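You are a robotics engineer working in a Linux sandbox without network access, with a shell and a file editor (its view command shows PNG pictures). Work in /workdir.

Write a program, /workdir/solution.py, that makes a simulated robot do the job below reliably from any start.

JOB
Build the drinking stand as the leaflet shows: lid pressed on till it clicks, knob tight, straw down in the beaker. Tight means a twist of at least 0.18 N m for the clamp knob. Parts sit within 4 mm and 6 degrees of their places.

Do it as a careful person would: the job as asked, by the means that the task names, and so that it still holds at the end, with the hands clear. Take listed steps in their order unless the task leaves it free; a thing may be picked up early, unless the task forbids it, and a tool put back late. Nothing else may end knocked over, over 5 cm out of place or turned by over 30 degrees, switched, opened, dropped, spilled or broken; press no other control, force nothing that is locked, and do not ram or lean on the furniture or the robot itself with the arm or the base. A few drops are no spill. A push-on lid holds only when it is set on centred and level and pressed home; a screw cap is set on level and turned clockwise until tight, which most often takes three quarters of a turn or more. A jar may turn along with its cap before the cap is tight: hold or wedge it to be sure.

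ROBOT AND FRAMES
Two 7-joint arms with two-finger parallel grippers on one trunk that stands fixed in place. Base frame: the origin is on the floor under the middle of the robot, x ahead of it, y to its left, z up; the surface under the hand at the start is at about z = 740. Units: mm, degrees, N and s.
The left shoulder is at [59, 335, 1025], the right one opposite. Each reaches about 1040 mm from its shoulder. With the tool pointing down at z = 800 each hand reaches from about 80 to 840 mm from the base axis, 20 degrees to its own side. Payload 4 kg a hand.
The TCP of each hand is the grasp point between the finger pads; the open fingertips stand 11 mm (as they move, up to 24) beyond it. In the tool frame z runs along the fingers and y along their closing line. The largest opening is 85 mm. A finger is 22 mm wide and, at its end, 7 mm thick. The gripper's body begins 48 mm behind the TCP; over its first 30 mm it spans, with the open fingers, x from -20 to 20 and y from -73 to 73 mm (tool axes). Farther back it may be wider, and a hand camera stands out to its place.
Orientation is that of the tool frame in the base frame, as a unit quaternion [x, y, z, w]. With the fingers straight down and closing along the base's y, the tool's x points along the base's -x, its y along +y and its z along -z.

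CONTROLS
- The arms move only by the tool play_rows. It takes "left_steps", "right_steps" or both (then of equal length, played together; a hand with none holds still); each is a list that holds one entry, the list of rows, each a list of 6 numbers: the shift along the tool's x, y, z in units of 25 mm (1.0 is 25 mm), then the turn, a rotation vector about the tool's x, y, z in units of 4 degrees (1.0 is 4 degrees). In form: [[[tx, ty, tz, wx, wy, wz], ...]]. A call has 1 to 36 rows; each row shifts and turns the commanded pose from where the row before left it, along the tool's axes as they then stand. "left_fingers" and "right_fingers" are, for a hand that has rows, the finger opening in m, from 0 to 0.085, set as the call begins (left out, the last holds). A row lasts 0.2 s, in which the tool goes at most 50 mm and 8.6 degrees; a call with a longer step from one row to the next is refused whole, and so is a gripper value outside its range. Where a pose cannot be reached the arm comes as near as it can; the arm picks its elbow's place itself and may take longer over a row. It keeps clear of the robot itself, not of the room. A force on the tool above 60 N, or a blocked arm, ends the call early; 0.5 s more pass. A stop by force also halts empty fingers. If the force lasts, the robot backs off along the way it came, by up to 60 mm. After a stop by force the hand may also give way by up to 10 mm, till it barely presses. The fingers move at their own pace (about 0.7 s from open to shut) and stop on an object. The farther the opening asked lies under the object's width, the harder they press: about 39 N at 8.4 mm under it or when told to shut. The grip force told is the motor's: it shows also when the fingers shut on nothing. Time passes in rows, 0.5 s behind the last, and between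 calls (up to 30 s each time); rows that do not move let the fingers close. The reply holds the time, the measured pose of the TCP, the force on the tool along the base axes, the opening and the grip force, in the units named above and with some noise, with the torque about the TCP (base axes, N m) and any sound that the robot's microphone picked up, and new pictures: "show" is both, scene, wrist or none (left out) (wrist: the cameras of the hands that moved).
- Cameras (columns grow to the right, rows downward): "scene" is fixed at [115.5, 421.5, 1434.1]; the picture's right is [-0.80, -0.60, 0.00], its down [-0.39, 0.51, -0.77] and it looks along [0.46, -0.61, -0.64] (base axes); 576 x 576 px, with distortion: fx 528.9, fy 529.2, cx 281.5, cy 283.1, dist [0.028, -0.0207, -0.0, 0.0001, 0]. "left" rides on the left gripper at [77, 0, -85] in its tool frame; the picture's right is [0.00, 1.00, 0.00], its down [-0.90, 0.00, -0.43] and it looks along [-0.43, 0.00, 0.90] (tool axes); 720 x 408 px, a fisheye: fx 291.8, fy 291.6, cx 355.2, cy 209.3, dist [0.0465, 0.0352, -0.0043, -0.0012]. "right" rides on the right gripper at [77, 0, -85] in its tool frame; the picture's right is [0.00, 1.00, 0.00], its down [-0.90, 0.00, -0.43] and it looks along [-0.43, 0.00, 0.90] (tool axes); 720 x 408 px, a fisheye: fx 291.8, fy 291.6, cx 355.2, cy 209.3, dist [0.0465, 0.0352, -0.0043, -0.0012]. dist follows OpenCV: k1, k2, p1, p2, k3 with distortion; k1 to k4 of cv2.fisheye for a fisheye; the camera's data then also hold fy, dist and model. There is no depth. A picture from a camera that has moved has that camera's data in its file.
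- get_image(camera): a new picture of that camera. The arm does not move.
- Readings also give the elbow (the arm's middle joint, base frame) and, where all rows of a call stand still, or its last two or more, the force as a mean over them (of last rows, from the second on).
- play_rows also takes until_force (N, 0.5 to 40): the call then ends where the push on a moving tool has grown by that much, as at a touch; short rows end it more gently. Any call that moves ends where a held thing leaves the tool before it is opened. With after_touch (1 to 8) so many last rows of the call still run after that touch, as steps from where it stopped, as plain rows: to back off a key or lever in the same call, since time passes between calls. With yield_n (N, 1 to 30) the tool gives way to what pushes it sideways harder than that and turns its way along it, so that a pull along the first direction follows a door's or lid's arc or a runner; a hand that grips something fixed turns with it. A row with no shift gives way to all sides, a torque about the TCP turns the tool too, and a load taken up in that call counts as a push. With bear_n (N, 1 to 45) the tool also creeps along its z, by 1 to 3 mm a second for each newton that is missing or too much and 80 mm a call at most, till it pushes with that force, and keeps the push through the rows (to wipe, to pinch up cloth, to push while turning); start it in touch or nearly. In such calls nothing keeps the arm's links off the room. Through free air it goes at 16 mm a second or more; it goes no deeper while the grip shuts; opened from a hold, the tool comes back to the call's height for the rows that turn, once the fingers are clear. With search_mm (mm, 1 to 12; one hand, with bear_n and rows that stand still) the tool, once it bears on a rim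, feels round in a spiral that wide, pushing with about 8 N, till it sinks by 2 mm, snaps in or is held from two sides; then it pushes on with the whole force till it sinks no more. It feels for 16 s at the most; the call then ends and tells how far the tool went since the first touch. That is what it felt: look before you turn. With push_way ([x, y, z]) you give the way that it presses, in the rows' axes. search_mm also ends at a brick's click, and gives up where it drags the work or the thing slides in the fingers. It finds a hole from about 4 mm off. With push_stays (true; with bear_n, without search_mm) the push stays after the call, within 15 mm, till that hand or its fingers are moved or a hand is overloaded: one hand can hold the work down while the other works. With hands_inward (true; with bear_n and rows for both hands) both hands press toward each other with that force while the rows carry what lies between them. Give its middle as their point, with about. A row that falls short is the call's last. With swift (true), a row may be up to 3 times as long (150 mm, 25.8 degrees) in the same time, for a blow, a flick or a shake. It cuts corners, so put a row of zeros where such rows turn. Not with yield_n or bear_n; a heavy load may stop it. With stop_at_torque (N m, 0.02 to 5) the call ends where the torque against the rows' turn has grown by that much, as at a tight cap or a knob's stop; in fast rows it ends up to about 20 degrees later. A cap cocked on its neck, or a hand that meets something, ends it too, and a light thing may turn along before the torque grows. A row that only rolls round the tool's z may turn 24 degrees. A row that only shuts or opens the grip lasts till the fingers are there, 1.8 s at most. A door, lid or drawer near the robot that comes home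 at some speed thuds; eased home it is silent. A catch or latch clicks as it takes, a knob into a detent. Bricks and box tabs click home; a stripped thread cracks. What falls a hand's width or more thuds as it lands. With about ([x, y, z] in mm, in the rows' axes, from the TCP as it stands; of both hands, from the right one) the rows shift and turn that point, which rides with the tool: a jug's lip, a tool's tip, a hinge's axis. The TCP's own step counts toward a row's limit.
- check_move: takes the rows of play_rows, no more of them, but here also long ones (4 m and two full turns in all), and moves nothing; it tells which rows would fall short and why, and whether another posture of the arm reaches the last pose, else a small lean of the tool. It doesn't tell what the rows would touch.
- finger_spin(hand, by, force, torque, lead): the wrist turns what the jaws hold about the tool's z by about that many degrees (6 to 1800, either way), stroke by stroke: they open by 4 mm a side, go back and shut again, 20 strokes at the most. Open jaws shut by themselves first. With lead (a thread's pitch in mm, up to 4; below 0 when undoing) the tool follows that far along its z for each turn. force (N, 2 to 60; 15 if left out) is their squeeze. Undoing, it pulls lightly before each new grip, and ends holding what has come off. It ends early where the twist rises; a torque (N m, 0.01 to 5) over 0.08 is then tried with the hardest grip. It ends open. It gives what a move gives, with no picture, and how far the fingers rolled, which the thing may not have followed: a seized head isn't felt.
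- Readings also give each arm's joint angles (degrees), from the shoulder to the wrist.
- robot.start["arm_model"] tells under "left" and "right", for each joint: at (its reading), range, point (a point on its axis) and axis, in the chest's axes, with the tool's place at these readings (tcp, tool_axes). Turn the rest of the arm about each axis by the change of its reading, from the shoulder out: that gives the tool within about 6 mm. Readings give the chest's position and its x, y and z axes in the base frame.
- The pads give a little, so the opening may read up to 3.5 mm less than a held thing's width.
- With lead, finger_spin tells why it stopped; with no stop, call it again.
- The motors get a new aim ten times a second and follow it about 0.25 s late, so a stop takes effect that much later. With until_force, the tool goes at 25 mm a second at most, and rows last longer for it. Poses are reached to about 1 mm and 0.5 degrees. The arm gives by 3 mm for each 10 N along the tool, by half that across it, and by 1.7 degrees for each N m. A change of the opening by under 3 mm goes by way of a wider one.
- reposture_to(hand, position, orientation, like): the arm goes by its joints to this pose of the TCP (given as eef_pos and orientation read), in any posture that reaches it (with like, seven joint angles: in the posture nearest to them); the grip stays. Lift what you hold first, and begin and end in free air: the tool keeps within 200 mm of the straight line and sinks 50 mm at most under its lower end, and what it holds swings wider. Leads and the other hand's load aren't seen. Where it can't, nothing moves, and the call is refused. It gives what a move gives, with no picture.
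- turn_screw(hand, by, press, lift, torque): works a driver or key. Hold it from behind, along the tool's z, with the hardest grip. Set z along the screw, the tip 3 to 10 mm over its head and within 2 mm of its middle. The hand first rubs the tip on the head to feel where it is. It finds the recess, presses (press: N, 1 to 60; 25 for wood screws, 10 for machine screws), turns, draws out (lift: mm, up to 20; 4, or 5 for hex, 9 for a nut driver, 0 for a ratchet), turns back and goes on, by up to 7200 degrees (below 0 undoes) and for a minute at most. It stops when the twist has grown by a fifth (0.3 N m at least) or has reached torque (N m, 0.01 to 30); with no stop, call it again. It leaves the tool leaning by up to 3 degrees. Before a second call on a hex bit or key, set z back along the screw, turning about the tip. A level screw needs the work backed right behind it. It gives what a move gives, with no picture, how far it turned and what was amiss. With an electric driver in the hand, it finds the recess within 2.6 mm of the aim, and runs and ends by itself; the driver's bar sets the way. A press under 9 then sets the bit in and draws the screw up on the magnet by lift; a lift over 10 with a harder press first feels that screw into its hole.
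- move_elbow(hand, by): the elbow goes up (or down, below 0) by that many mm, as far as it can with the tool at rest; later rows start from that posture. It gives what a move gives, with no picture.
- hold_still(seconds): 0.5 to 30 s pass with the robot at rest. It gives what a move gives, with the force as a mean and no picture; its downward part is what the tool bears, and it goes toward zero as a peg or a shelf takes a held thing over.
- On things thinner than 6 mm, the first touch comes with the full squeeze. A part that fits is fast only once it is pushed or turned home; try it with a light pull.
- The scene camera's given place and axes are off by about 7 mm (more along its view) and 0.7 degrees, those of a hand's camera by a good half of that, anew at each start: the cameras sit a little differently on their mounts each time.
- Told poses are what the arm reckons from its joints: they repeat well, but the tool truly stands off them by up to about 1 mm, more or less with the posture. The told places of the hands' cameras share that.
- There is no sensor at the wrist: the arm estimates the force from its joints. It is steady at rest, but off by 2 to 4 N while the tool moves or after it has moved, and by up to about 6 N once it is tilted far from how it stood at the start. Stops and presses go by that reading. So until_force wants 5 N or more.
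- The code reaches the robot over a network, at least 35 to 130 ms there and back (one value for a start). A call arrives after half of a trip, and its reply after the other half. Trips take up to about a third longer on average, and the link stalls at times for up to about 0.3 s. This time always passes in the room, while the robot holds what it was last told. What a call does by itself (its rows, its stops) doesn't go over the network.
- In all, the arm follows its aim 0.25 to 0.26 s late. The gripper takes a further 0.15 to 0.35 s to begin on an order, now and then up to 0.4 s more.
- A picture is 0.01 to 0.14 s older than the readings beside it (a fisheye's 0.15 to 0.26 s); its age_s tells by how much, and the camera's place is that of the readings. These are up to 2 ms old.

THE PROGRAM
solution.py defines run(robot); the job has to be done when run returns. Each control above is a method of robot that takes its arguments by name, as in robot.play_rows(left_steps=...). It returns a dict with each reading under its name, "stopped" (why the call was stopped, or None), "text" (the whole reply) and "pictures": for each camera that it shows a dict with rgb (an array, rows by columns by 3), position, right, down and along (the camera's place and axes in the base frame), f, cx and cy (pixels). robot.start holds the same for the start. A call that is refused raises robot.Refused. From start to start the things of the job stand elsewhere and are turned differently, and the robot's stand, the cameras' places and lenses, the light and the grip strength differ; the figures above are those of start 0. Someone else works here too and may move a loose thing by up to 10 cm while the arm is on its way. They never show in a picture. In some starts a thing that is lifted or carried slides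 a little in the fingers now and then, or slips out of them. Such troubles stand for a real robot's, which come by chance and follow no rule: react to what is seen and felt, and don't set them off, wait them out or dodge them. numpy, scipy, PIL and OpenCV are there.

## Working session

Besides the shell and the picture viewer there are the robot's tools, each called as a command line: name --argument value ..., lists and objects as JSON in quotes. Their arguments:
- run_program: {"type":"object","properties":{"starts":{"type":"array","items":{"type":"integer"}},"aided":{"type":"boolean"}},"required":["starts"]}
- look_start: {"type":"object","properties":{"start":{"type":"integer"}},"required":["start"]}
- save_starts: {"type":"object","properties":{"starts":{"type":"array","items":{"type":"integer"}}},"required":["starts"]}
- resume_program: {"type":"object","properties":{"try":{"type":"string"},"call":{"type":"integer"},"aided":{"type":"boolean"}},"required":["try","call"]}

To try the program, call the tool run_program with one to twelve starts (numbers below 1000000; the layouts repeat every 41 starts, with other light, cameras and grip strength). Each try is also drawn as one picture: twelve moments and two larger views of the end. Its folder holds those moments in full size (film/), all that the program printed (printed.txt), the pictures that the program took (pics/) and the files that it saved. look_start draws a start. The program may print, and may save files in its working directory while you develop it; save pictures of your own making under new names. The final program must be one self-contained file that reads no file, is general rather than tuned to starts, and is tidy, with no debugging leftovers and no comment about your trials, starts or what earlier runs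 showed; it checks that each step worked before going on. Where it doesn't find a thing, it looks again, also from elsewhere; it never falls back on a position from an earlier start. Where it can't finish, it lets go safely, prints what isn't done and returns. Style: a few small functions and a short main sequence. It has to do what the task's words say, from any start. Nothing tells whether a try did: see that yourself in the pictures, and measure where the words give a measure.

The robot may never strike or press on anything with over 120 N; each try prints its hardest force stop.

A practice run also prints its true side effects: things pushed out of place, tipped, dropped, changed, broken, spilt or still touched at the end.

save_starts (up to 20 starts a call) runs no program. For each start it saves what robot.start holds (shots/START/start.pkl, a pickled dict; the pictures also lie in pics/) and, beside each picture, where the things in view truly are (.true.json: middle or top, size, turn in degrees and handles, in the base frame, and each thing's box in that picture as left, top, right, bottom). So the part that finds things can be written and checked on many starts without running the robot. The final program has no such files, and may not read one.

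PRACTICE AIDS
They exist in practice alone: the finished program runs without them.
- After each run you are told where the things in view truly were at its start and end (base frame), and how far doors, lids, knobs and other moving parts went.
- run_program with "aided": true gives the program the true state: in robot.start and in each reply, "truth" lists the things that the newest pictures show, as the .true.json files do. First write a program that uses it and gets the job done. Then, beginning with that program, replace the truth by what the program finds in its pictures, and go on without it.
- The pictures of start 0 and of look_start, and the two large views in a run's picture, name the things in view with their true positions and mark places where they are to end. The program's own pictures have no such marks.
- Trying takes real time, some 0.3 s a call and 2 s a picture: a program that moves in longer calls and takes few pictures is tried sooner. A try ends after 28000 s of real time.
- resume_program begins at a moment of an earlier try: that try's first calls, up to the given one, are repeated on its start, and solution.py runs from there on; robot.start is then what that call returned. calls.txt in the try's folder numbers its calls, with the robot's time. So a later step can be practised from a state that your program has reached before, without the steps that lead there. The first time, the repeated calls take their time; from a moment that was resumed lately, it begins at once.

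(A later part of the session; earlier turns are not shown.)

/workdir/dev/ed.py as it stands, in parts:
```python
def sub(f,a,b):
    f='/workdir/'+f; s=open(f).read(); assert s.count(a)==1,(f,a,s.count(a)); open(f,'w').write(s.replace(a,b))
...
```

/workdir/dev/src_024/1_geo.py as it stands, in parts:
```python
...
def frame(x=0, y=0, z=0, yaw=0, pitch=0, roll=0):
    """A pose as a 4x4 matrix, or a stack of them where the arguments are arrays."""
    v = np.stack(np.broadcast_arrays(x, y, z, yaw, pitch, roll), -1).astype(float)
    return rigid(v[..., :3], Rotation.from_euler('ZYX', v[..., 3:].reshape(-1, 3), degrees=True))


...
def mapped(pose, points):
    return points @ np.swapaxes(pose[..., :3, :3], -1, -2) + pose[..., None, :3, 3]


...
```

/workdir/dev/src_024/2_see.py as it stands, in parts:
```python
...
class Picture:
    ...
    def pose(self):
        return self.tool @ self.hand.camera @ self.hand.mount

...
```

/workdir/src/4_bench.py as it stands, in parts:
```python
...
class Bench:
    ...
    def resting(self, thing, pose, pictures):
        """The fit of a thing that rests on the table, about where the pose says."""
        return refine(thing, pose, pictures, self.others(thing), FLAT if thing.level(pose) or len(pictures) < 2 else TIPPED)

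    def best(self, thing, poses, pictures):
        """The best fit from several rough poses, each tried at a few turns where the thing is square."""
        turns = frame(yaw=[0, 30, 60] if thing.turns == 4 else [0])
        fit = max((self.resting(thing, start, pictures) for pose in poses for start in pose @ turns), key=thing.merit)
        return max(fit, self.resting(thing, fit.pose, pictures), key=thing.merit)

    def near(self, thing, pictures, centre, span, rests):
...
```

```bash
cd /workdir && cat src/5_plan.py src/6_act.py; cat dev/wrap.py; cat build.sh
```

```text
# ---------------------------------------------------------------- choosing grasps

BACK = frame(z=-65)
HOVER = 12


class Move(namedtuple('Move', 'cost hand grasp width onto goal entry')):
    """goal is the thing's pose on the thing that it is set onto, or in the base frame where that is None."""

    def place(self):
        return self.goal if self.onto is None else self.onto.pose @ self.goal


def wide(width):
    return min(width + 22, 85)


def grasps(thing, grip, daring):
    """A grip's width, its tool poses in the thing's frame (by kind and by turn about the thing), and the kinds' costs."""
    x, z, width, cost = grip
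    sides, turns = ([0, 180], [0]) if thing.turns == 1 else ([0], np.arange(0, 360, 360 / (thing.turns or 12)))
    side, pitch, depth = np.array(list(product(sides, range(-170, 181, 10), (0, 3, 6, 10, 15)))).T
    poses = frame(x, 0, z, side, pitch) @ DOWN @ frame(z=depth - fingertips(width))
    balls = np.vstack([hand_balls(width + 6), hand_balls(wide(width))])
    gaps = np.min([(distance(thing.solids, mapped(poses @ frame(z=-back), balls[:, :3])) - balls[:, 3]).min(-1)
                   for back in (0, 15)], 0)
    costs = cost + 1.5 * (15 - depth) + .25 * abs(pitch - 5) + random.uniform(0, daring, len(poses))
    return width, frame(yaw=turns) @ poses[gaps > 1.8, None], costs[gaps > 1.8]


def stay_costs(hand, width, tools, rise, others):
    """What it costs to reach these tool poses with open fingers, and to rise from them with the thing."""
    stations = [tools, tools @ frame(z=BACK[2, 3] / 2), tools @ BACK, frame(z=rise / 2) @ tools, frame(z=rise) @ tools]
    reach = np.min([hand.reach(station) for station in stations], 0)
    lean, slant = np.degrees(np.arccos(np.clip(-tools[..., 2, 2], -1, 1))), abs(tools[..., 2, 1])
    able, room = (reach > 4) & (slant < .4) & (lean < 82), np.zeros(reach.shape)
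    room[able] = headroom(tools[able], hand_balls(width))
    able &= room > .5
    gaps = np.min([clearance(station[able], hand_balls(wide(width)), others) for station in stations], 0)
    costs = np.full(able.shape, np.inf)
    costs[able] = np.where(gaps > 2, np.maximum(15 - gaps, 0) ** 2 / 6 + np.maximum(40 - reach[able], 0) / 3, np.inf)
    return costs + abs(hand.twist(tools)) / 60 + np.maximum(lean - 50, 0) / 2 + 40 * slant + 6 * (room < 2.2)


def moves(bench, thing, start, onto, goal, entry, choices):
    """The ways to bring a thing with one grasp from a pose to a goal, the best first."""
    others, result = bench.others(thing), []
    end = goal if onto is None else onto.pose @ goal
    for hand, (width, poses, costs) in product(bench.hands, choices):
        if onto is not None and thing.name == 'knob':
            costs = np.where(poses[:, 0, 2, 2] < -.999, costs, np.inf)
        put = stay_costs(hand, width, end @ poses, entry + HOVER, others)
        kinds = np.flatnonzero(np.isfinite(put.min(1) + costs))
        take = stay_costs(hand, width, start @ poses[kinds], 50, others)
        for kind, row in zip(kinds, take):
            first, last = poses[kind, row.argmin()], poses[kind, put[kind].argmin()]
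            cost = costs[kind] + row.min() + put[kind].min()
            result.append(Move(cost, hand, first, width, onto, goal @ last @ inv(first), entry))
    return sorted((move for move in result if move.cost < np.inf), key=lambda move: move.cost)


def elbow_room(bench, thing, poses):
    """How far the thing would be from all others in these poses."""
    return clearance(poses, np.c_[thing.skin, 0 * thing.skin[:, 0]], bench.others(thing))


def relays(bench, thing, seat, choices):
    """Moves to free spots on the table; first those from where the thing can be brought straight to its seat."""
    result, near = [], bench.base.pose[0, 3]
    rests = [rest for rest in thing.rests[:2] if rest[2, 2] > thing.pose[2, 2] - .6] or thing.rests
    for _ in range(300):
        spot = frame(*random.uniform([near - 180, -350], [near + 30, 250]), TABLE, random.uniform(0, 360)) @ random.choice(rests)
        first = elbow_room(bench, thing, spot) > 39 and moves(bench, thing, thing.pose, None, spot, 10, choices)
        if first:
            second = moves(bench, thing, spot, *seat, choices)
            result.append(first[0]._replace(cost=first[0].cost + (second[0].cost if second else 200)))
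        if len(result) == 16:
            break
    return sorted(result, key=lambda move: move.cost)


def plan(bench, thing, daring):
    """The best move that the arm can make; with daring, one that may be further down the list."""
    onto = bench.things[thing.onto]
    seat = onto, inv(onto.seat) @ thing.seat, thing.entry
    choices = [grasps(thing, grip, daring) for grip in thing.grips]
    for direct in (True, False):
        for move in (moves(bench, thing, thing.pose, *seat, choices) if direct else relays(bench, thing, seat, choices))[:12]:
            take, put = thing.pose @ move.grasp, move.place() @ move.grasp
            way = [take @ BACK, take, frame(z=50) @ take, frame(z=move.entry + HOVER) @ put, put, put @ BACK]
            if move.cost < 70 + 2 * daring or not direct:
                if move.hand.can_pass([move.hand.place_of(pose) for pose in way]):
                    return move
    thing.doubted = True
    raise Trouble(f'no way to bring the {thing.name} to the stand')
# ---------------------------------------------------------------- building

TOUCH = 7
TAPS = [(0, 0)] + [(r * np.cos(t + r), r * np.sin(t + r)) for r in (1.4, 2.8) for t in np.arange(6) * 5 * np.pi / 3]


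def aim(bench, hand, thing, grasp):
    """Looks at a thing and returns the tool's pose for the grasp."""
    before = thing.pose
    bench.observe(hand, thing, thing.carrier)
    if thing.doubted or thing.apart(before, thing.pose) > 12:
        raise Trouble(f'the {thing.name} is not where it was')
    return thing.pose @ grasp


def pick(bench, move, thing):
    """Grips a thing and lifts it clear, looking before the approach and again before the fingers shut."""
    hand, grasp = move.hand, move.grasp
    bench.travel(hand, thing.pose @ grasp @ BACK, wide(move.width))
    hand.shift(aim(bench, hand, thing, grasp) @ BACK)
    hand.way_out = hand.pose
    thing.doubted = hand.shift(thing.pose @ grasp, until_force=1.5 * TOUCH)
    if thing.doubted:
        raise Trouble(f'the hand met something at the {thing.name}')
    hand.shift(aim(bench, hand, thing, grasp))
    astray = gap(np.eye(4), inv(thing.pose @ grasp) @ hand.pose) * [1, 0, 1, 0, 1, 0]
    hand.grip(0)
    thing.doubted = not -6 < hand.opening - move.width < 3
    if thing.doubted:
        raise Trouble(f'the fingers missed the {thing.name}')
    thing.origin, thing.carrier, thing.fell = (thing.pose, thing.carrier), None, None
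    hand.held, hand.width = thing, move.width
    hand.hold = hand.first_hold = inv(grasp @ nudged(np.eye(4), astray))
    lifts = frame(z=np.arange(50, 231, 30))
    hand.way_out = lifts[np.argmax(elbow_room(bench, thing, lifts @ thing.pose) > 18)] @ hand.pose
    hand.withdraw()


def line_up(bench, move, offset):
    """Brings the held thing over its place by sight and returns its pose there."""
    hand, thing, rise = move.hand, move.hand.held, move.entry + HOVER
    for _ in range(4):
        bench.observe(hand, move.onto, move.onto and move.onto.carrier)
        goal = frame(*offset) @ thing.turned_like(move.place(), thing.pose)
        tool = goal @ inv(hand.hold)
        if move.onto and thing.apart(hand.hold, inv(move.grasp)) > 5:
            if stay_costs(hand, move.width, tool[None], rise, bench.others(thing))[0] == np.inf:
                raise Trouble(f'the {thing.name} has slid too far in the fingers')
        error = gap(hand.pose, frame(z=rise) @ tool)
        if norm(error * [1, 1, .4, 1, 1, 1]) > 15:
            bench.travel(hand, frame(z=rise) @ tool)
        else:
            hand.shift(frame(z=rise) @ tool)
        if norm(error) < 5:
            return goal
    raise Trouble(f'the {thing.name} does not come to rest over its place')


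def lower(hand, goal, entry, beyond):
    """Lowers the held thing until it touches and returns how far it then is above its goal."""
    def height():
        return (hand.pose @ hand.hold)[2, 3] - goal[2, 3]
    hand.way_out, tool = hand.pose, goal @ inv(hand.hold)
    for force in (TOUCH, 2 * TOUCH):
        if not hand.play(frame(z=np.r_[np.arange(height() - 4, -beyond, -12), -beyond]) @ tool, until_force=force):
            raise Trouble(f'nothing is under the {hand.held.name}')
        if not 4 < height() < entry - 20:
            break
        tool = frame(z=-height()) @ hand.pose
    return height()


def press(hand):
    """Presses the lid down, a little at a time, and returns whether it clicked."""
    rest = hand.force[2]
    for _ in range(12):
        if 'snap' in hand.text or hand.force[2] - rest > 32:
            break
        hand.shift(frame(z=-2) @ hand.pose, 1)
    return 'snap' in hand.text


def put(bench, move):
    """Sets the held thing in its place, feeling around for the way in where it does not go at once."""
    hand, thing = move.hand, move.hand.held
    above = frame(z=move.entry + HOVER + np.array([20, 0])) @ move.place() @ inv(hand.hold)
    bench.travel(hand, above[0] if hand.reach(above[0]) > 10 else above[1])
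    for offset in TAPS:
        goal = line_up(bench, move, np.multiply(offset, 2.2 if thing.name == 'straw' else 1))
        height = lower(hand, goal, move.entry, 12 if move.onto else 30)
        if press(hand) if move.onto and thing.name == 'lid' else height < min(4.5, .45 * move.entry):
            thing.pose, hand.held, hand.way_out = goal, None, hand.pose @ BACK
            return hand.withdraw()
        hand.withdraw()
    bench.base.doubted = True
    raise Trouble(f'the {thing.name} does not go in')


def seated(bench, thing, pictures):
    """Whether the pictures show the part at its place on the stand."""
    onto = bench.things[thing.onto]
    place = onto.pose @ inv(onto.seat) @ thing.seat
    fit = bench.standing(thing, place, pictures)
    if fit.support > .35:
        thing.pose = thing.turned_like(fit.pose, place)
    return fit.support > .35 or fit.score > FOUND


def assemble(bench, thing, attempt):
    """Moves a part onto the stand, or to a spot from where it can get there, and returns whether it is on the stand."""
    if not bench.survey(thing, bench.base):
        raise Trouble(f'the {thing.name if thing.doubted else "base"} is not to be seen')
    if thing.carrier is not bench.base:
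        move = plan(bench, thing, 4 * attempt)
        pick(bench, move, thing)
        put(bench, move)
        thing.carrier = move.onto and bench.base
        picture = bench.observe(move.hand, thing.carrier or thing)
        if not move.onto and thing.pose[2, 2] < .99:
            thing.lose(thing.pose)
        if move.onto and not seated(bench, thing, [picture]) and thing.name != 'lid':
            thing.lose(thing.pose)
            raise Trouble(f'the {thing.name} is not in its place')
    return thing.carrier is bench.base


def tighten(bench, attempt):
    """Screws the knob down and returns whether the twist rose to well over what counts as tight."""
    knob = bench.things['knob']
    _, hand, grasp, width, *_ = plan(bench, knob, 4 * attempt)
    bench.travel(hand, knob.pose @ grasp @ BACK, wide(width))
    bench.observe(hand, bench.base)
    hand.way_out = hand.pose
    for depth in (0, 1.5, 3, 4.5, 6, 6, 6, 6):
        if hand.shift(knob.pose @ grasp @ frame(z=depth), until_force=2 * TOUCH):
            raise Trouble('the hand met something at the knob')
        if hand.spin(720, .35):
            return True
    return False


def put_back(bench, hand):
    """Returns the held thing to where it came from or, where that has failed, sets it down on what is under it."""
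    thing = hand.held
    origin, thing.origin = thing.origin, None
    if origin:
        put(bench, Move(0, hand, inv(hand.hold), hand.width, None, origin[0], 30))
        thing.carrier = origin[1]
    else:
        hand.way_out = hand.pose
        hand.shift(frame(z=TABLE - hand.pose[2, 3]) @ hand.pose, until_force=1.5 * TOUCH)
        hand.held = None
        thing.lose(hand.pose @ hand.hold)
        hand.withdraw()


def clear_hands(bench):
    """Gets the hands out from among the things, empties them and parks them."""
    for hand in bench.hands:
        hand.withdraw()
        if hand.held:
            put_back(bench, hand)
    bench.park()


def insist(bench, step):
    """Tries a step, each time from clear hands, until it tells that it is done."""
    for attempt in range(10):
        try:
            clear_hands(bench)
            if step(attempt):
                return True
        except Trouble as trouble:
            print(f'Trouble: {trouble}.')
    return False


def run(robot):
    bench = Bench(robot)
    parts = [(f'fitting the {part.name}', partial(assemble, bench, part)) for part in bench.things.values() if part.onto]
    steps = [('finding the parts', bench.first_survey), *parts[:-1], ('tightening the knob', partial(tighten, bench)), parts[-1]]
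    for name, step in steps:
        if not insist(bench, step):
            print(f'Not done: {name}, and the steps after it.')
            break
    if not insist(bench, lambda attempt: True):
        print('Not done: clearing the hands.')


# ======================= development logging
import pickle, traceback, time as _time, builtins as _b
np.set_printoptions(suppress=True, linewidth=250, precision=1)
_DROPS, _FUSE = 'DROPLIST'.split(), (3, 20)
_LOG = open('log.txt', 'w'); _S = dict(n=0, truth={}, pics=[], robot=None)
def log(*a): _b.print(f'[{_S["n"]}]', *a, file=_LOG, flush=True)
def print(*a):
    log('PRINT', *a); _S['said'] = _S.get('said', 0) + 1
    if 'slipped out' in str(a[0]): _S['said'] -= 1
    elif _S['said'] < 7: _b.print(f'[{_S["n"]}]', *a)
    if _S['said'] > 6 and not str(a[0]).startswith('Traceback'): raise KeyError('too many troubles')
_NAMES = {'stand base':'base','parts block':'block','square post':'post','steel straw':'straw','beaker ring':'ring','spacer tube':'spacer','straw guide':'guide','clamp knob':'knob','slim beaker':'beaker','beaker lid':'lid'}
def _err(thing, pose):
    t = _S['truth'].get(thing.name)
    if t is None or pose is None: return ''
    e = mapped(pose, thing.middle)[0] - t['centre']; m = 360 / (thing.turns or 1)
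    return f' ERR {e}' + (f' yaw {(heading(pose) - t["yaw"] + m / 2) % m - m / 2:.1f}' if thing.turns else '') + (f' tilt{t["tilt"]}' if t['tilt'] else '')
_call = Hand.call
def call(self, control, **k):
    _S['n'] += 1; r = _call(self, control, **k)
    if control == 'get_image': _S['truth'] = {_NAMES.get(t['name']): t for t in r.get('truth') or []}
    if control == 'hold_still': _S['joints'] = r[self.side + '_joint angles']; log('  at', self.side, self.place_of(self.pose).round(), 'J', np.round(_S['joints']), 'tw', round(float(self.twist(self.pose))))
    extra = [l for l in r['text'].split('\n') if not l.startswith(('left_', 'right_', 'chest', 'clock', 'left joints', 'right joints'))]
    if control == 'check_move':
        if 'short' in r['text']: log('check', r['text'][:200])
    elif control != 'get_image' and (r.get('stopped') or extra or control not in ('play_rows', 'hold_still')):
        log(control, self.side, np.array(r[self.side + '_eef_pos']), 'op', r[self.side + '_opening'], 'F', r[self.side + '_wrist_force'], (r.get('stopped') or '')[:90], str([e for e in extra if not e.startswith('stopped in')])[:200])
    return r
Hand.call = call
_play = Hand.play
_rng = np.random.default_rng()
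def play(self, poses, opening=None, **k):
    if self.held and self.held.name in _DROPS and opening is None:
        left = _S.setdefault('fuse', {}).setdefault(self.held.name, _rng.uniform(*_FUSE))
        if left < len(poses) or k:
            _DROPS.remove(self.held.name); del _S['fuse'][self.held.name]; i = 0 if k else int(left); name = self.held.name
            if i: _play(self, poses[:i])
            log('FORCED DROP', name, self.pose[:3, 3]); _S.setdefault('sum', []).append('!' + name)
            _play(self, poses[i:i + 2] if not k else [self.pose], self.opening + 12)
            try: _play(self, [self.pose] * 4, 0)
            finally:
                t = [t for t in self.robot.get_image(camera='scene').get('truth') or [] if _NAMES.get(t['name']) == name]
                log('LANDED', name, t and (t[0]['centre'], t[0]['tilt'])); _S['sum'].append(str(t and (round(t[0]['centre'][2]), t[0]['tilt'])))
        else: _S['fuse'][self.held.name] -= len(poses)
    before = self.pose; r = _play(self, poses, opening, **k)
    _S.setdefault('res', []).append((_S['n'], self.side, before, poses[-1], self.pose, r, k.get('until_force'), self.held and self.held.name))
    return r
Hand.play = play
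_look = Hand.look
def look(self):
    p = _look(self); b = _S['bench']
    _S['pics'].append(dict(n=_S['n'], side=self.side, shot={k: v for k, v in p.shot.items() if k != 'rgb'}, pose=self.pose, opening=self.opening, mount=self.mount, camera=self.camera, colour=self.table_colour,
        held=self.held and self.held.name, hold=self.hold, truth=_S['truth'], things={t.name: (t.pose, t.carrier and t.carrier.name) for t in b.things.values()}))
    return p
Hand.look = look
def _wrap(owner, name, after):
    f = owner[name] if isinstance(owner, dict) else getattr(owner, name)
    def g(*a, **k):
        r = f(*a, **k); after(r, *a, **k); return r
    owner.__setitem__(name, g) if isinstance(owner, dict) else setattr(owner, name, g)
_refine = refine
def refine(thing, *a, **k):
    f = _refine(thing, *a, **k); _S.setdefault('fits', {}).setdefault(thing.name, []).append(f); return f
def _fits(thing):
    F = _S.get('fits', {}).pop(thing.name, []); return ' '.join(f'{f.score:.2f}/{f.support:.2f}' for f in F[:5]) + (f' n{F[0].seen}' if F else '')
_wrap(Bench, '__init__', lambda r, b, robot: _S.update(bench=b))
_wrap(globals(), 'calibrate', lambda r, h, p, *a: (_S.pop('fits', 0), log('mount', h.side, len(p), np.array2string(gap(np.eye(4), h.mount), precision=2))))
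_wrap(Bench, 'find', lambda r, b, t, p: log('find', t.name, 'DOUBT' * int(t.doubted), t.carrier and t.carrier.name, None if t.pose is None else t.pose[:3, 3], None if t.pose is None else t.pose[:3, 2], _fits(t)))
def _observed(r, b, hand, *needed):
    _S['pics'][-1]['after'] = {t.name: t.pose for t in b.things.values()}
    for t in [hand.held, *needed]:
        if t: log('  see', t.name, 'held' * (t is hand.held), _fits(t), _err(t, t.pose), f'slid {t.apart(t.pose, hand.pose @ _S["pics"][-1]["hold"]):.1f}' if t is hand.held else '')
    for t in b.others(hand.held, *needed):
        old = _S['pics'][-1]['things'][t.name][0]
        if old is not None and t.carrier is None and t.apart(old, t.pose) > 6: log('  MOVED', t.name, round(t.apart(old, t.pose)), _fits(t), _err(t, t.pose))
    _S.pop('fits', 0)
_wrap(Bench, 'observe', _observed)
_wrap(globals(), 'plan', lambda m, b, t, d: log('PLAN', t.name, m.hand.side, 'cost', round(m.cost), 'onto', m.onto and m.onto.name, 'take', m.hand.place_of(t.pose @ m.grasp), 'put', m.hand.place_of((m.goal if m.onto is None else m.onto.pose @ m.goal) @ m.grasp)))
_wrap(globals(), 'lower', lambda h, hand, goal, *e: (log('lower', hand.held.name, f'{h:.1f}'), _S.setdefault('sum', []).append(f'{hand.held.name[:2]}{h:.1f}')))
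_wrap(globals(), 'seated', lambda ok, b, t, p: log('seated', t.name, ok, _fits(t), _err(t, t.pose), 'rel', gap(t.seat, t.turned_like(inv(b.base.pose) @ t.pose, t.seat))))
_run = run
def run(robot):
    t0 = _time.process_time()
    try: _run(robot)
    except KeyError as e: _b.print(repr(e))
    except Exception: _b.print(traceback.format_exc()[-900:])
    finally:
        _b.print(' '.join(_S.get('sum', []))[:400], f'| cpu {_time.process_time() - t0:.0f}')
        pickle.dump(_S['pics'], open('pics.pkl', 'wb')); pickle.dump(_S.get('res'), open('res.pkl', 'wb'))
#!/bin/bash
cd /workdir; python3 - "$1" <<'P'
import glob,sys
s='\n\n'.join(open(f).read() for f in sorted(glob.glob('src/[0-9]*.py')))
if sys.argv[1]!='final': s+=open('dev/wrap.py').read().replace('DROPLIST',sys.argv[1])
compile(s,'solution.py','exec'); open('solution.py','w').write(s); print(s.count('\n'),'lines')
P
```

```bash
cd /workdir && ls; ls -d runs/025* tries/025* 2>/dev/null; cat dev/L; cat dev/show.py; cat dev/lab.py; cat dev/fallen.py; cat /tmp/c.py
```

```text
build.sh
dev
log.txt
pics
runs
shots
solution.py
src
start0
tab.py
runs/025_start48
runs/025_start49
runs/025_start50
runs/025_start53
#!/bin/bash
# L run from to [filter-out regex]
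awk -F'[][]' -v a=$2 -v b=$3 '$2>=a && $2<=b' /workdir/runs/$1/log.txt | grep -vE "${4:-^$}" | sed -e 's/stopped in row [0-9]* ([a-z]* hand): the force on the tool //' -e 's/changed by as much.*cmd//' -e 's/changed by as much[^[]*/TOUCH /' -e 's/  */ /g' | cut -c1-${5:-170}
import sys; sys.path.insert(0,'/workdir/dev')
from lib import *
g=load('1','2'); globals().update(g)
# show.py run n1,n2 [scale] [crop x0,y0,x1,y1] [cols]
run=sys.argv[1]; ns=[int(x) for x in sys.argv[2].split(',')]; sc=int(sys.argv[3]) if len(sys.argv)>3 else 1
crop=[int(x) for x in sys.argv[4].split(',')] if len(sys.argv)>4 and sys.argv[4]!='-' else None
C=catalogue(); ims=[]
for r,p in replay(g,run,ns):
    T=r.get('after') or {n:v[0] for n,v in r['things'].items()}
    if r['held'] and 'after' not in r: T[r['held']]=r['pose']@r['hold']
    for n,t in C.items(): t.pose=T[n]
    K=[t for t in C.values() if t.pose is not None]
    im=p.shot['rgb'].copy(); im=(255*(im/255.)**.7).astype(np.uint8); im=cv2.resize(im,None,fx=sc,fy=sc,interpolation=cv2.INTER_CUBIC)
    cs,_=cv2.findContours(cv2.resize(p.free.astype(np.uint8),None,fx=sc,fy=sc),cv2.RETR_LIST,cv2.CHAIN_APPROX_NONE); cv2.drawContours(im,cs,-1,(0,90,255),1)
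    for th in K:
        e=outline(th,th.pose,p,[o for o in K if o is not th])
        for q in p.project(mapped(inv(p.pose)@th.pose,e[:,:3])):
            u,v=np.round((q+.5)*sc-.5).astype(int); im[v:v+1+(sc>1),u:u+1+(sc>1)]=(255,0,255)
    if crop: im=im[crop[1]*sc:crop[3]*sc,crop[0]*sc:crop[2]*sc].copy()
    cv2.putText(im,str(r['n']),(4,14),0,.5,(255,255,0),1); ims.append(im)
tile(ims,'/tmp/m.png',int(sys.argv[5]) if len(sys.argv)>5 else 2)
import sys; sys.path.insert(0,'/workdir/dev')
from lib import *
g=load(); globals().update(g)
class Stub:
    start=pickle.load(open('/workdir/shots/3/start.pkl','rb'))
    class Refused(Exception): pass
    def check_move(s,**k): return {'text':''}
def bench_at(run,n):
    R=pickle.load(open(f'/workdir/runs/{run}/pics.pkl','rb')); r=[r for r in R if r['n']<=n][-1]; b=Bench(Stub())
    for name,t in b.things.items():
        t.pose=(r.get('after') or {}).get(name,r['things'][name][0]); c=r['things'][name][1]; t.carrier=c and b.things[c]; t.doubted=False
    for h in b.hands: h.pose=h.park
    return b,r
import sys; sys.path.insert(0,"/workdir/dev")
from lab import *
import re
np.set_printoptions(precision=1)
def cases(run):
    """(n of the drop, name, fell, truth centre, tilt, [picture numbers of each later survey])"""
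    L=open(f'/workdir/runs/{run}/log.txt').read().split('\n'); R=pickle.load(open(f'/workdir/runs/{run}/pics.pkl','rb')); out=[]
    for i,l in enumerate(L):
        m=re.match(r'\[(\d+)\] LANDED (\w+) \((\[.*\]), (\d+)\)',l)
        if not m: continue
        n,name=int(m[1]),m[2]; fell=[float(v) for v in re.search(r'\[([^\]]*)\]$',[x for x in L[:i] if 'FORCED' in x][-1])[1].split()]
        ends=[]
        for x in L[i:]:
            if 'PLAN' in x: break
            if 'find leaflet' in x: ends.append(int(re.match(r'\[(\d+)',x)[1]))
        sets=[[r['n'] for r in R if n<r['n']<=e and r['pose'][2,3]>1040][-6:] for e in ends]
        out.append((n,name,fell,eval(m[3]),int(m[4]),sets))
    return out
if __name__=='__main__':
  for run in sys.argv[2:]:
    for n,name,fell,centre,tilt,sets in cases(run):
        if centre[2]<700: continue
        s=''
        for ns in sets[:int(sys.argv[1])]:
            b,_=bench_at(run,n); t=b.things[name]; t.lose(frame(*fell)@frame(*-t.middle)); P=[p for r,p in replay(g,run,ns)]; t0=time.time()
            f=b.anywhere(t,P,t.rests); e=norm(mapped(f.pose,t.middle)[0]-centre); tl=np.degrees(np.arccos(f.pose[2,2]))
            s+=f' | {"ok " if e<6 and abs(tl-tilt)<10 else "BAD"} {e:.0f}mm {tl:.0f}d m{t.merit(f):.2f} s{f.support:.2f}'
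        print(run,name,centre,tilt,s,f'{time.time()-t0:.0f}s',flush=True)
import sys; sys.path.insert(0,"/workdir/dev")
from lab import *
import cv2
name=sys.argv[1]; z=float(sys.argv[2]); half=int(sys.argv[3]); sc=int(sys.argv[4]); ims=[]; t=catalogue()[name]
for spec in sys.argv[5:]:
    run,ns=spec.split(':')
    for r,p in replay(g,run,[int(n) for n in ns.split(',')]):
        T=r['after'][name] if 'after' in r else r['things'][name][0]
        im=cv2.resize(np.clip(255*(p.shot['rgb']/255.)**.6,0,255).astype(np.uint8),None,fx=sc,fy=sc,interpolation=cv2.INTER_CUBIC)
        for q in p.project(mapped(inv(p.pose)@T,outline(t,T,p,[])[:,:3])):
            u,v=np.round((q+.5)*sc-.5).astype(int); im[v-1:v+1,u-1:u+1]=(255,0,255)
        q=p.project(mapped(inv(p.pose)@T,np.array([[0,0,z]])))[0].astype(int)
        im=im[max(q[1]-half,0)*sc:(q[1]+half)*sc,(q[0]-half)*sc:(q[0]+half)*sc].copy(); cv2.putText(im,str(r['n']),(4,14),0,.5,(255,255,0),1); ims.append(im)
tile(ims,'/tmp/m.png',3)
```

```bash
cd /workdir && dev/L 025_start50 60 300 "  at " 200 | head -120
```

```text
[67] reposture_to left [ 350.6 469.7 1100.3] op 85.1 F [0.7, -1.3, 0.5] []
[79] find leaflet None [ 889.1 -255. 870.5] [-0.9 0.2 0.5] 1.12/0.51 n341
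[79] find block None [ 677.8 -406.1 740. ] [-0. 0. 1.] 1.16/0.51 n833
[79] find base None [ 659.2 -140.5 740. ] [0. 0. 1.] 1.03/0.55 1.03/0.55 0.54/0.17 1.03/0.55 n2054
[79] find post block [ 678.4 -376.9 745. ] [0. 0. 1.] 0.28/0.18 1.04/0.58 0.50/0.21 n906
[79] find ring None [504.9 -5. 740. ] [0. 0. 1.] 1.24/0.54 n1536
[79] find spacer None [720.8 -34.6 740. ] [-0. -0. 1.] 1.16/0.53 n820
[79] find beaker None [647.8 -20.3 740. ] [ 0. -0. 1.] 1.10/0.52 n1009
[79] find lid None [506.4 184.3 740. ] [-0. -0. 1.] 1.27/0.59 n806
[79] find guide None [ 540.7 -268.3 740. ] [-0. -0. 1.] 1.26/0.59 n1000
[79] find knob None [ 787.1 -685. 756.6] [ 0.6 0.8 -0. ] 0.45/0.24 0.66/0.19 0.38/0.30 1.39/0.76 0.55/0.26 n35
[79] find straw block [ 677.1 -441.1 744. ] [-0. -0. 1.] 1.36/0.71 1.36/0.71 1.36/0.71 1.36/0.71 1.35/0.71 n296
[80] reposture_to right [ 350.3 -469.6 1099.9] op 85.1 F [0.3, 0.7, -0.7] []
[92] mount right 6 [-0.31 -0.46 3.36 -0.42 0.32 0.24]
[95] reposture_to right [ 350.2 -470.1 1100.3] op 85.1 F [-0.4, 1.7, 1.3] []
[107] mount left 6 [-0.06 -0.61 7.02 -0.12 0.31 -0.07]
[110] reposture_to left [ 349.6 469.8 1100.3] op 85.1 F [2.6, 1.5, 1.4] []
[111] PLAN post right cost 5 onto base take [ 678.4 -376.9 892.7 -90.4 0. 0. ] put [ 659.2 -140.5 900.7 -179.9 -0. 0. ]
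[115] see post 1.13/0.66 n163 ERR [-0.6 -1. 0.2] yaw 0.6 
[115] see block 1.47/0.77 n181 ERR [-0.1 -0.4 -0.2] yaw 0.1 
[119] see post 1.00/0.65 n164 ERR [-0.6 -0.2 0.2] yaw 0.2 
[119] see block 1.29/0.62 n169 ERR [-0.5 -0.2 -0.2] yaw -0.2 
[122] FORCED DROP post [ 678.7 -376.5 923.2]
[124] LANDED post ([578.0, -496.0, 751.0], 93)
[124] PRINT Trouble: the post slipped out.
[127] reposture_to right [ 350.2 -469.8 1100.3] op 0.0 F [-0.2, -0.3, -0.6] []
[140] reposture_to left [ 349.6 470.2 1100. ] op 85.1 F [2.0, -0.6, 1.0] []
[152] find leaflet None [ 887.9 -256.7 870.5] [-0.9 0.2 0.5] 1.01/0.37 0.92/0.32 0.91/0.32 n303
[152] find block None [ 677.2 -406. 740. ] [-0. 0. 1.] 1.35/0.71 n762
[152] find base None [ 658.4 -140.6 740. ] [0. 0. 1.] 1.10/0.60 n1763
[152] find post DOUBT None None None 0.28/0.18 0.26/0.16 0.41/0.12 0.63/0.18 0.59/0.16 n824
[152] find ring None [503.5 -3.4 740. ] [0. 0. 1.] 1.27/0.57 n1663
[152] find spacer None [720.3 -32.4 740. ] [-0. 0. 1.] 1.19/0.55 n784
[152] find beaker None [646.3 -20.5 740. ] [ 0. -0. 1.] 1.12/0.53 n1003
[152] find lid None [505.5 185.5 740. ] [-0. -0. 1.] 1.32/0.64 n811
[152] find guide None [ 540.1 -268.2 740. ] [-0. -0. 1.] 1.30/0.63 n1081
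[152] find knob None [ 665.2 -597.9 740. ] [0. 0. 1.] 0.07/0.09 1.35/0.64 1.04/0.39 1.05/0.41 1.04/0.38 n166
[152] find straw block [ 676.6 -441. 744. ] [-0. 0. 1.] 1.33/0.72 1.33/0.71 1.33/0.72 1.33/0.72 1.33/0.72 n387
[153] reposture_to right [ 350.8 -470.6 1100.3] op 85.1 F [-1.5, 1.5, -1.3] []
[166] reposture_to left [ 350.2 469.8 1100.4] op 85.1 F [0.4, 0.6, 2.1] []
[178] find leaflet None [ 888.7 -256.8 870.5] [-0.9 0.2 0.5] 1.08/0.49 n272
[178] find block None [ 677.7 -406.6 740. ] [-0. 0. 1.] 1.39/0.73 n834
[178] find base None [ 658.5 -140.7 740. ] [0. 0. 1.] 1.13/0.63 n1617
[178] find post None [ 554.6 -569.4 746.9] [0.3 1. 0. ] 0.28/0.20 0.24/0.14 0.30/0.14 0.79/0.29 0.90/0.38 n648
[178] find ring None [503.5 -4. 740. ] [0. 0. 1.] 1.18/0.50 n1339
[178] find spacer None [720.2 -33.7 740. ] [-0. 0. 1.] 1.24/0.59 n755
[178] find beaker None [646.5 -21. 740. ] [ 0. -0. 1.] 1.16/0.57 n896
[178] find lid None [505.2 185.3 740. ] [-0. -0. 1.] 1.27/0.59 n1019
[178] find guide None [ 540.4 -268.6 740. ] [-0. -0. 1.] 1.37/0.65 n829
[178] find knob None [ 666. -597.6 740. ] [0. 0. 1.] 1.34/0.65 n310
[178] find straw block [ 677.1 -441.6 744. ] [-0. 0. 1.] 1.35/0.73 1.35/0.73 1.35/0.73 1.35/0.73 1.35/0.73 n439
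[190] find post DOUBT None [ 554.6 -569.4 746.9] [0.3 1. 0. ] 0.28/0.20 0.24/0.14 0.30/0.12 0.82/0.41 0.66/0.25 n647
[193] reposture_to right [ 350.3 -470.2 1099.9] op 85.1 F [0.2, 1.0, -0.5] []
[193] PRINT Trouble: the post is not to be seen.
[206] reposture_to left [ 350.5 470.2 1099.9] op 85.1 F [2.2, -0.2, 1.7] []
[218] find leaflet None [ 889.5 -257.2 870.5] [-0.9 0.2 0.5] 1.11/0.46 n327
[218] find block None [ 677.7 -406.8 740. ] [-0. 0. 1.] 1.39/0.75 n701
[218] find base None [ 658.9 -140.7 740. ] [ 0. -0. 1.] 1.16/0.67 n1664
[218] find post None [ 555.5 -569.5 748.5] [0.3 1. 0. ] 0.21/0.15 0.28/0.15 0.38/0.15 0.97/0.52 0.80/0.33 n787
[218] find ring None [503.5 -3.8 740. ] [0. 0. 1.] 1.32/0.59 n1264
[218] find spacer None [719.9 -34.5 740. ] [-0. -0. 1.] 1.23/0.62 n881
[218] find beaker None [646.3 -21.5 740. ] [ 0. -0. 1.] 1.12/0.54 n1089
[218] find lid None [505.7 185.5 740. ] [-0. -0. 1.] 1.39/0.71 n795
[218] find guide None [ 540.3 -268.3 740. ] [-0. -0. 1.] 1.29/0.60 n1056
[218] find knob None [ 666.1 -598.7 740. ] [0. 0. 1.] 1.36/0.67 n185
[218] find straw block [ 677.1 -441.9 744. ] [-0. 0. 1.] 1.39/0.75 1.37/0.74 1.35/0.72 1.39/0.76 1.37/0.74 n204
[230] find post DOUBT None [ 555.5 -569.5 748.5] [0.3 1. 0. ] 0.21/0.15 0.26/0.13 0.35/0.12 0.89/0.49 0.41/0.03 n787
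[233] reposture_to right [ 349.6 -470. 1100.4] op 85.1 F [-0.8, 0.7, -0.5] []
[246] reposture_to left [ 350.3 470.2 1099.7] op 85.1 F [1.9, -0.7, 1.5] []
[258] find leaflet None [ 890.3 -257.2 870.5] [-0.9 0.2 0.5] 1.13/0.47 n314
[258] find block None [ 678. -406.6 740. ] [-0. 0. 1.] 1.32/0.68 n674
[258] find base None [ 659.3 -140.5 740. ] [ 0. -0. 1.] 1.21/0.71 n1957
[258] find post DOUBT None [ 555.5 -569.5 748.5] [0.3 1. 0. ] 0.25/0.15 0.16/0.08 0.39/0.10 0.75/0.43 0.66/0.27 n746
[258] find ring None [503.4 -4.1 740. ] [0. 0. 1.] 1.35/0.64 n1261
[258] find spacer None [720. -33.1 740. ] [-0. -0. 1.] 1.37/0.70 n849
[258] find beaker None [646.3 -20.4 740. ] [ 0. -0. 1.] 1.20/0.61 n1068
[258] find lid None [505.3 185.1 740. ] [-0. -0. 1.] 1.41/0.74 n589
[258] find guide None [ 540.5 -268.7 740. ] [ 0. -0. 1.] 1.39/0.69 n1092
[258] find knob None [ 666.4 -598.6 740. ] [0. 0. 1.] 1.32/0.65 n165
[258] find straw block [ 677.4 -441.6 744. ] [-0. 0. 1.] 1.36/0.79 1.36/0.79 1.35/0.78 1.36/0.79 1.35/0.78 n195
[270] find post DOUBT None [ 555.5 -569.5 748.5] [0.3 1. 0. ] 0.25/0.15 0.18/0.09 0.34/0.08 0.80/0.45 0.67/0.27 n750
[273] reposture_to right [ 350.4 -470. 1100.2] op 85.1 F [-2.0, 0.4, -1.2] []
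[273] PRINT Trouble: the post is not to be seen.
[286] reposture_to left [ 349.9 470. 1100.1] op 85.1 F [-0.5, -0.6, 0.9] []
[298] find leaflet None [ 890.2 -256.9 870.5] [-0.9 0.2 0.5] 1.07/0.41 n322
[298] find block None [ 677.6 -406.6 740. ] [-0. 0. 1.] 1.46/0.79 n694
[298] find base None [ 658.5 -140.6 740. ] [ 0. -0. 1.] 1.22/0.72 n1687
[298] find post DOUBT None [ 555.5 -569.5 748.5] [0.3 1. 0. ] 0.19/0.17 0.31/0.19 0.48/0.22 0.90/0.48 0.51/0.13 n786
[298] find ring None [502.6 -6.3 740. ] [0. 0. 1.] 1.27/0.54 n1813
[298] find spacer None [719.4 -34.3 740. ] [-0. -0. 1.] 1.19/0.55 n970
[298] find beaker None [646.2 -21.1 740. ] [ 0. -0. 1.] 1.14/0.56 n1199
[298] find lid None [504.8 184.6 740. ] [-0. -0. 1.] 1.29/0.61 n1025
[298] find guide None [ 540.5 -268.5 740. ] [-0. -0. 1.] 1.39/0.69 n919
[298] find knob None [ 666.1 -598.1 740. ] [0. 0. 1.] 1.32/0.67 n185
[298] find straw block [ 677. -441.6 744. ] [-0. 0. 1.] 1.41/0.76 1.42/0.77 1.41/0.76 1.41/0.76 1.42/0.77 n245
```

```bash
cd /workdir && python3 /tmp/c.py post 86 110 2 025_start50:182,186,190,222,226,230; cat dev/lib.py
```

```text
import sys,pickle,glob,json,time,os
import numpy as np
np.set_printoptions(suppress=True,linewidth=200,precision=2)
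def load(*names):
    src=''.join(open(f).read()+'\n\n' for f in sorted(glob.glob('/workdir/src/[0-9]*.py')) if not names or os.path.basename(f)[0] in names)
    open('/tmp/all_%d.py'%os.getpid(),'w').write(src)
    g={}; exec(compile(src,'/tmp/all_%d.py'%os.getpid(),'exec'),g); return g
NAMES={'stand base':'base','parts block':'block','square post':'post','steel straw':'straw','beaker ring':'ring','spacer tube':'spacer','straw guide':'guide','clamp knob':'knob','slim beaker':'beaker','beaker lid':'lid','leaflet':'leaflet'}
def true_poses(g,truth):
    frame=g['frame']; out={}
    for t in truth:
        n=NAMES.get(t['name'])
        if not n: continue
        if n=='leaflet' and t['centre'][1]>400: continue
        off={'base':-50,'ring':-49,'guide':-37.2}.get(n,0)
        out[n]=frame(*t['centre'][:2],t['foot_top_z'][0],t['yaw'])@frame(off)
        if n=='leaflet': out[n]=out[n]@frame(0,-29,133,90,-63)
    return out
class FakeHand:
    def __init__(s): s.mount=np.eye(4); s.table_colour=None
def survey(g,s,keep=(0,1,2,4,5,6)):
    D=pickle.load(open(f'/workdir/runs/014_start{s}/survey.pkl','rb')); H={'left':FakeHand(),'right':FakeHand()}; P=[]
    for i in keep:
        d=D[i]; h=H[d['side']]; r=d['reply']; h.opening=r[d['side']+'_opening']
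        h.pose=g['rigid'](r[d['side']+'_eef_pos'],g['Rotation'].from_quat(r[d['side']+'_orientation'])); P.append(g['Picture'](d['pic'],h))
    return H,P,true_poses(g,[t for d in D for t in d['truth']])
def overlay(g,pic,items,others=(),sc=2,crop=None):
    import cv2
    im=pic.shot['rgb'].copy(); im[~pic.free,2]=np.maximum(im[~pic.free,2],110); im=cv2.resize(im,None,fx=sc,fy=sc,interpolation=cv2.INTER_CUBIC)
    for th,T in items:
        e=g['outline'](th,T,pic,others)
        for p in pic.project(g['mapped'](np.linalg.inv(pic.pose)@T,e[:,:3])):
            u,v=np.round((p+.5)*sc-.5).astype(int); im[v:v+1+(sc>1),u:u+1+(sc>1)]=(255,0,255)
    return im if crop is None else im[crop[1]*sc:crop[3]*sc,crop[0]*sc:crop[2]*sc]
def tile(ims,out,cols=2):
    from PIL import Image
    h=max(i.shape[0] for i in ims); w=max(i.shape[1] for i in ims)
    ims=[np.pad(i,((0,h-i.shape[0]),(0,w-i.shape[1]),(0,0))) for i in ims]
    while len(ims)%cols: ims.append(ims[0]*0)
    Image.fromarray(np.vstack([np.hstack(ims[i:i+cols]) for i in range(0,len(ims),cols)])).save(out)
def replay(g,run,ns=None,maps=True):
    """Pictures of a run, rebuilt: list of (record, Picture)."""
    from PIL import Image
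    R=pickle.load(open(f'/workdir/runs/{run}/pics.pkl','rb')); fs=[f for f in sorted(glob.glob(f'/workdir/runs/{run}/pics/*.png'),key=lambda f:int(os.path.basename(f).split('_')[0])) if '/000_' not in f and "scene" not in f]; out=[]
    for r,f in zip(R,fs):
        if ns is not None and r['n'] not in ns: continue
        h=FakeHand(); h.pose,h.opening,h.mount,h.table_colour,h.side=r['pose'],r['opening'],r['mount'],r['colour'],r['side']
        s=r['shot']; h.camera=np.linalg.inv(r['pose'])@g['rigid'](s['position'],g['Rotation'].from_matrix(np.transpose([s['right'],s['down'],s['along']]))) if r.get('camera') is None else r['camera']
        r['file']=f; out.append((r,g['Picture'](dict(r['shot'],rgb=np.array(Image.open(f).convert('RGB'))),h)))
        if not maps: out[-1][1].maps=np.broadcast_to(np.float32(0),out[-1][1].maps.shape)
    return out
```

View /tmp/m.png

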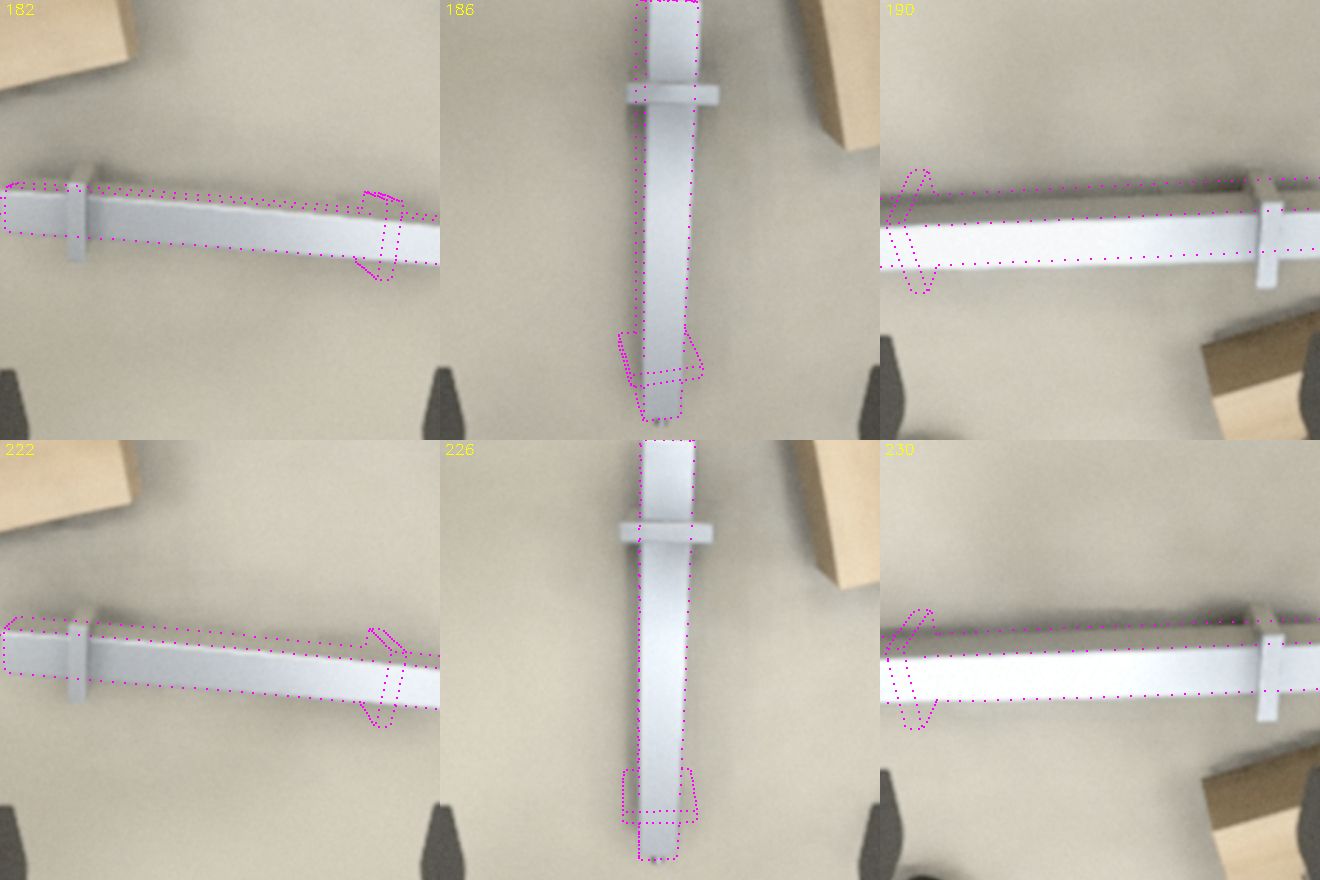

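```bash
cd /workdir && cat dev/ed.py && python3 - <<'P'
import sys; sys.path.insert(0,'/workdir/dev')
from ed import *
sub('4','''        """The best fit from several rough poses, each tried at a few turns where the thing is square."""
        turns = frame(yaw=[0, 30, 60] if thing.turns == 4 else [0])
        fit = max((self.resting(thing, start, pictures) for pose in poses for start in pose @ turns), key=thing.merit)
        return max(fit, self.resting(thing, fit.pose, pictures), key=thing.merit)
''','''        """The best fit from rough poses; a square thing is tried at a few turns, a lying one end for end as well."""
        turns = frame(yaw=[0, 30, 60] if thing.turns == 4 else [0])
        fit = max((self.resting(thing, start, pictures) for pose in poses for start in pose @ turns), key=thing.merit)
        starts, middle = [fit.pose], frame(*mapped(fit.pose, thing.middle)[0])
        if thing.fell is not None and abs(fit.pose[2, 2]) < .3:
            starts += list(middle @ frame(yaw=180) @ inv(middle) @ fit.pose @ frame(z=np.arange(-15, 16, 5)))
        return max(fit, *(self.resting(thing, start, pictures) for start in starts), key=thing.merit)
''')
P
python3 dev/fallen.py 4 025_start50 2>&1 | tail; dev/L 025_start49 0 5000 "  at |find|see|reposture" 150 | tail -40
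```

```text
def sub(f,a,b):
    f='/workdir/'+f; s=open(f).read(); assert s.count(a)==1,(f,a,s.count(a)); open(f,'w').write(s.replace(a,b))
def swap(f,start,end,new):
    f='/workdir/'+f; s=open(f).read(); a=s.index(start); b=s.index(end,a+1) if end else len(s); open(f,'w').write(s[:a]+new+s[b:])
025_start50 post [578.0, -496.0, 751.0] 93  | BAD 14mm 82d m0.87 s0.44 | BAD 9mm 88d m0.99 s0.49 | ok  1mm 92d m1.03 s0.65 | BAD 244mm 92d m0.87 s0.35 7s
[488] PLAN guide right cost 17 onto post take [ 513. -238.4 767.7 -145.1 -0. -0. ] put [561.4 -23.7 927.7 -88.7 -0. -0. ]
[501] FORCED DROP guide [ 556.2 -189. 925.2]
[502] play_rows right [ 553. -139.1 947.2] op 24.7 F [-0.4, -1.1, -0.1] ['heard: thud']
[503] LANDED guide ([555.0, -155.0, 754.0], 7)
[503] PRINT Trouble: the guide slipped out.
[547] PLAN guide right cost 20 onto post take [ 551.7 -165. 772.5 -113.5 17. -3.5] put [562.3 -35.9 927.5 -88.8 10. 0. ]
[567] play_rows right [560.6 -35.5 927.3] op 12.2 F [-1.0, -0.5, 2.4] TOUCH []
[567] lower guide 0.0
[571] seated guide True 1.28/0.55 n220 ERR [-0.2 -1.2 1. ] yaw -0.2 tilt3 rel [ 1.1 0.4 -0. 0. 0. -0.1]
[575] PLAN knob right cost 2 onto post take [ 386.4 -294.8 772.5 -118.8 -0. -0. ] put [ 559.9 9.5 954.5 -118.9 -0. 0. ]
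[588] FORCED DROP knob [ 422.6 -230.2 882.4]
[589] play_rows right [ 446.4 -188.6 913.2] op 44.8 F [-2.2, 0.8, 2.9] ['heard: thud']
[590] LANDED knob ([381.0, -36.0, 752.0], 180)
[590] PRINT Trouble: the knob slipped out.
[634] PLAN knob right cost 270 onto None take [375. -21.5 764.2 -66.9 -40.1 -0.9] put [453.7 201.9 771.7 -95. 50. 0. ]
[654] play_rows right [454. 201.4 772.4] op 33.1 F [-2.3, 1.6, 4.3] TOUCH []
[654] lower knob 0.3
[703] PLAN knob left cost 28 onto None take [457.9 236.1 765.3 265.4 -49.4 -0. ] put [568.8 246. 774.4 142.3 40. -0. ]
[723] play_rows left [570.1 246. 772.4] op 33.1 F [-0.1, -0.1, 0.8] TOUCH []
[723] lower knob -1.6
[731] PLAN knob left cost 11 onto post take [575.6 241.2 772.5 142.4 0. 0. ] put [559.8 9.6 954.5 121. 0. 0. ]
[751] play_rows left [559.5 10.5 954. ] op 33.1 F [-0.4, -2.3, 1.1] TOUCH []
[751] lower knob -0.1
[755] seated knob True 1.29/0.55 n67 ERR [0.3 0.7 0.2] rel [ 0.8 -0.6 -0. 0. 0. 0. ]
[759] PLAN knob left cost 2 onto post take [560.3 10.7 954.5 120.5 0. 0. ] put [560.2 11. 954.5 120.5 0. 0. ]
[765] finger_spin left [560. 10.7 953.6] op 49.0 F [-0.4, -0.7, -0.6] ['fingers rolled: 720.0', 'strokes: 6']
[768] finger_spin left [559.8 9.8 951.9] op 49.0 F [-0.5, -0.5, -0.3] ['fingers rolled: 720.0', 'strokes: 6']
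[771] finger_spin left [559.2 10.9 949.4] op 50.5 F [-0.3, -1.3, 0.5] ['fingers rolled: 720.0', 'strokes: 6']
[774] finger_spin left [560.2 10.4 950.2] op 49.0 F [-0.9, 0.0, 0.1] the twist at the wrist rose to the torque asked for ['fingers rolled: 37.0', 'str
[781] PLAN straw right cost 2 onto guide take [ 676.9 -329.8 961.5 -143.3 11.6 -0.3] put [ 559.8 -68.5 973.6 -150. 10. 0. ]
[794] FORCED DROP straw [ 637. -243.3 1063.1]
[795] play_rows right [ 618.4 -199.2 1088.7] op 22.4 F [0.3, 0.1, -0.3] ['heard: thud']
[796] LANDED straw ([670.0, -113.0, 745.0], 89)
[796] PRINT Trouble: the straw slipped out.
[837] PRINT Trouble: no way to bring the straw to the stand.
[877] PRINT Trouble: no way to bring the straw to the stand.
[917] PRINT Trouble: no way to bring the straw to the stand.
[957] PRINT Trouble: no way to bring the straw to the stand.
[997] PRINT Trouble: no way to bring the straw to the stand.
[1037] PRINT Trouble: no way to bring the straw to the stand.Traceback (most recent call last):
  File "<stdin>", line 3, in <module>
  File "/workdir/dev/ed.py", line 2, in sub
    f='/workdir/'+f; s=open(f).read(); assert s.count(a)==1,(f,a,s.count(a)); open(f,'w').write(s.replace(a,b))
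                       ~~~~^^^
FileNotFoundError: [Errno 2] No such file or directory: '/workdir/4'
```

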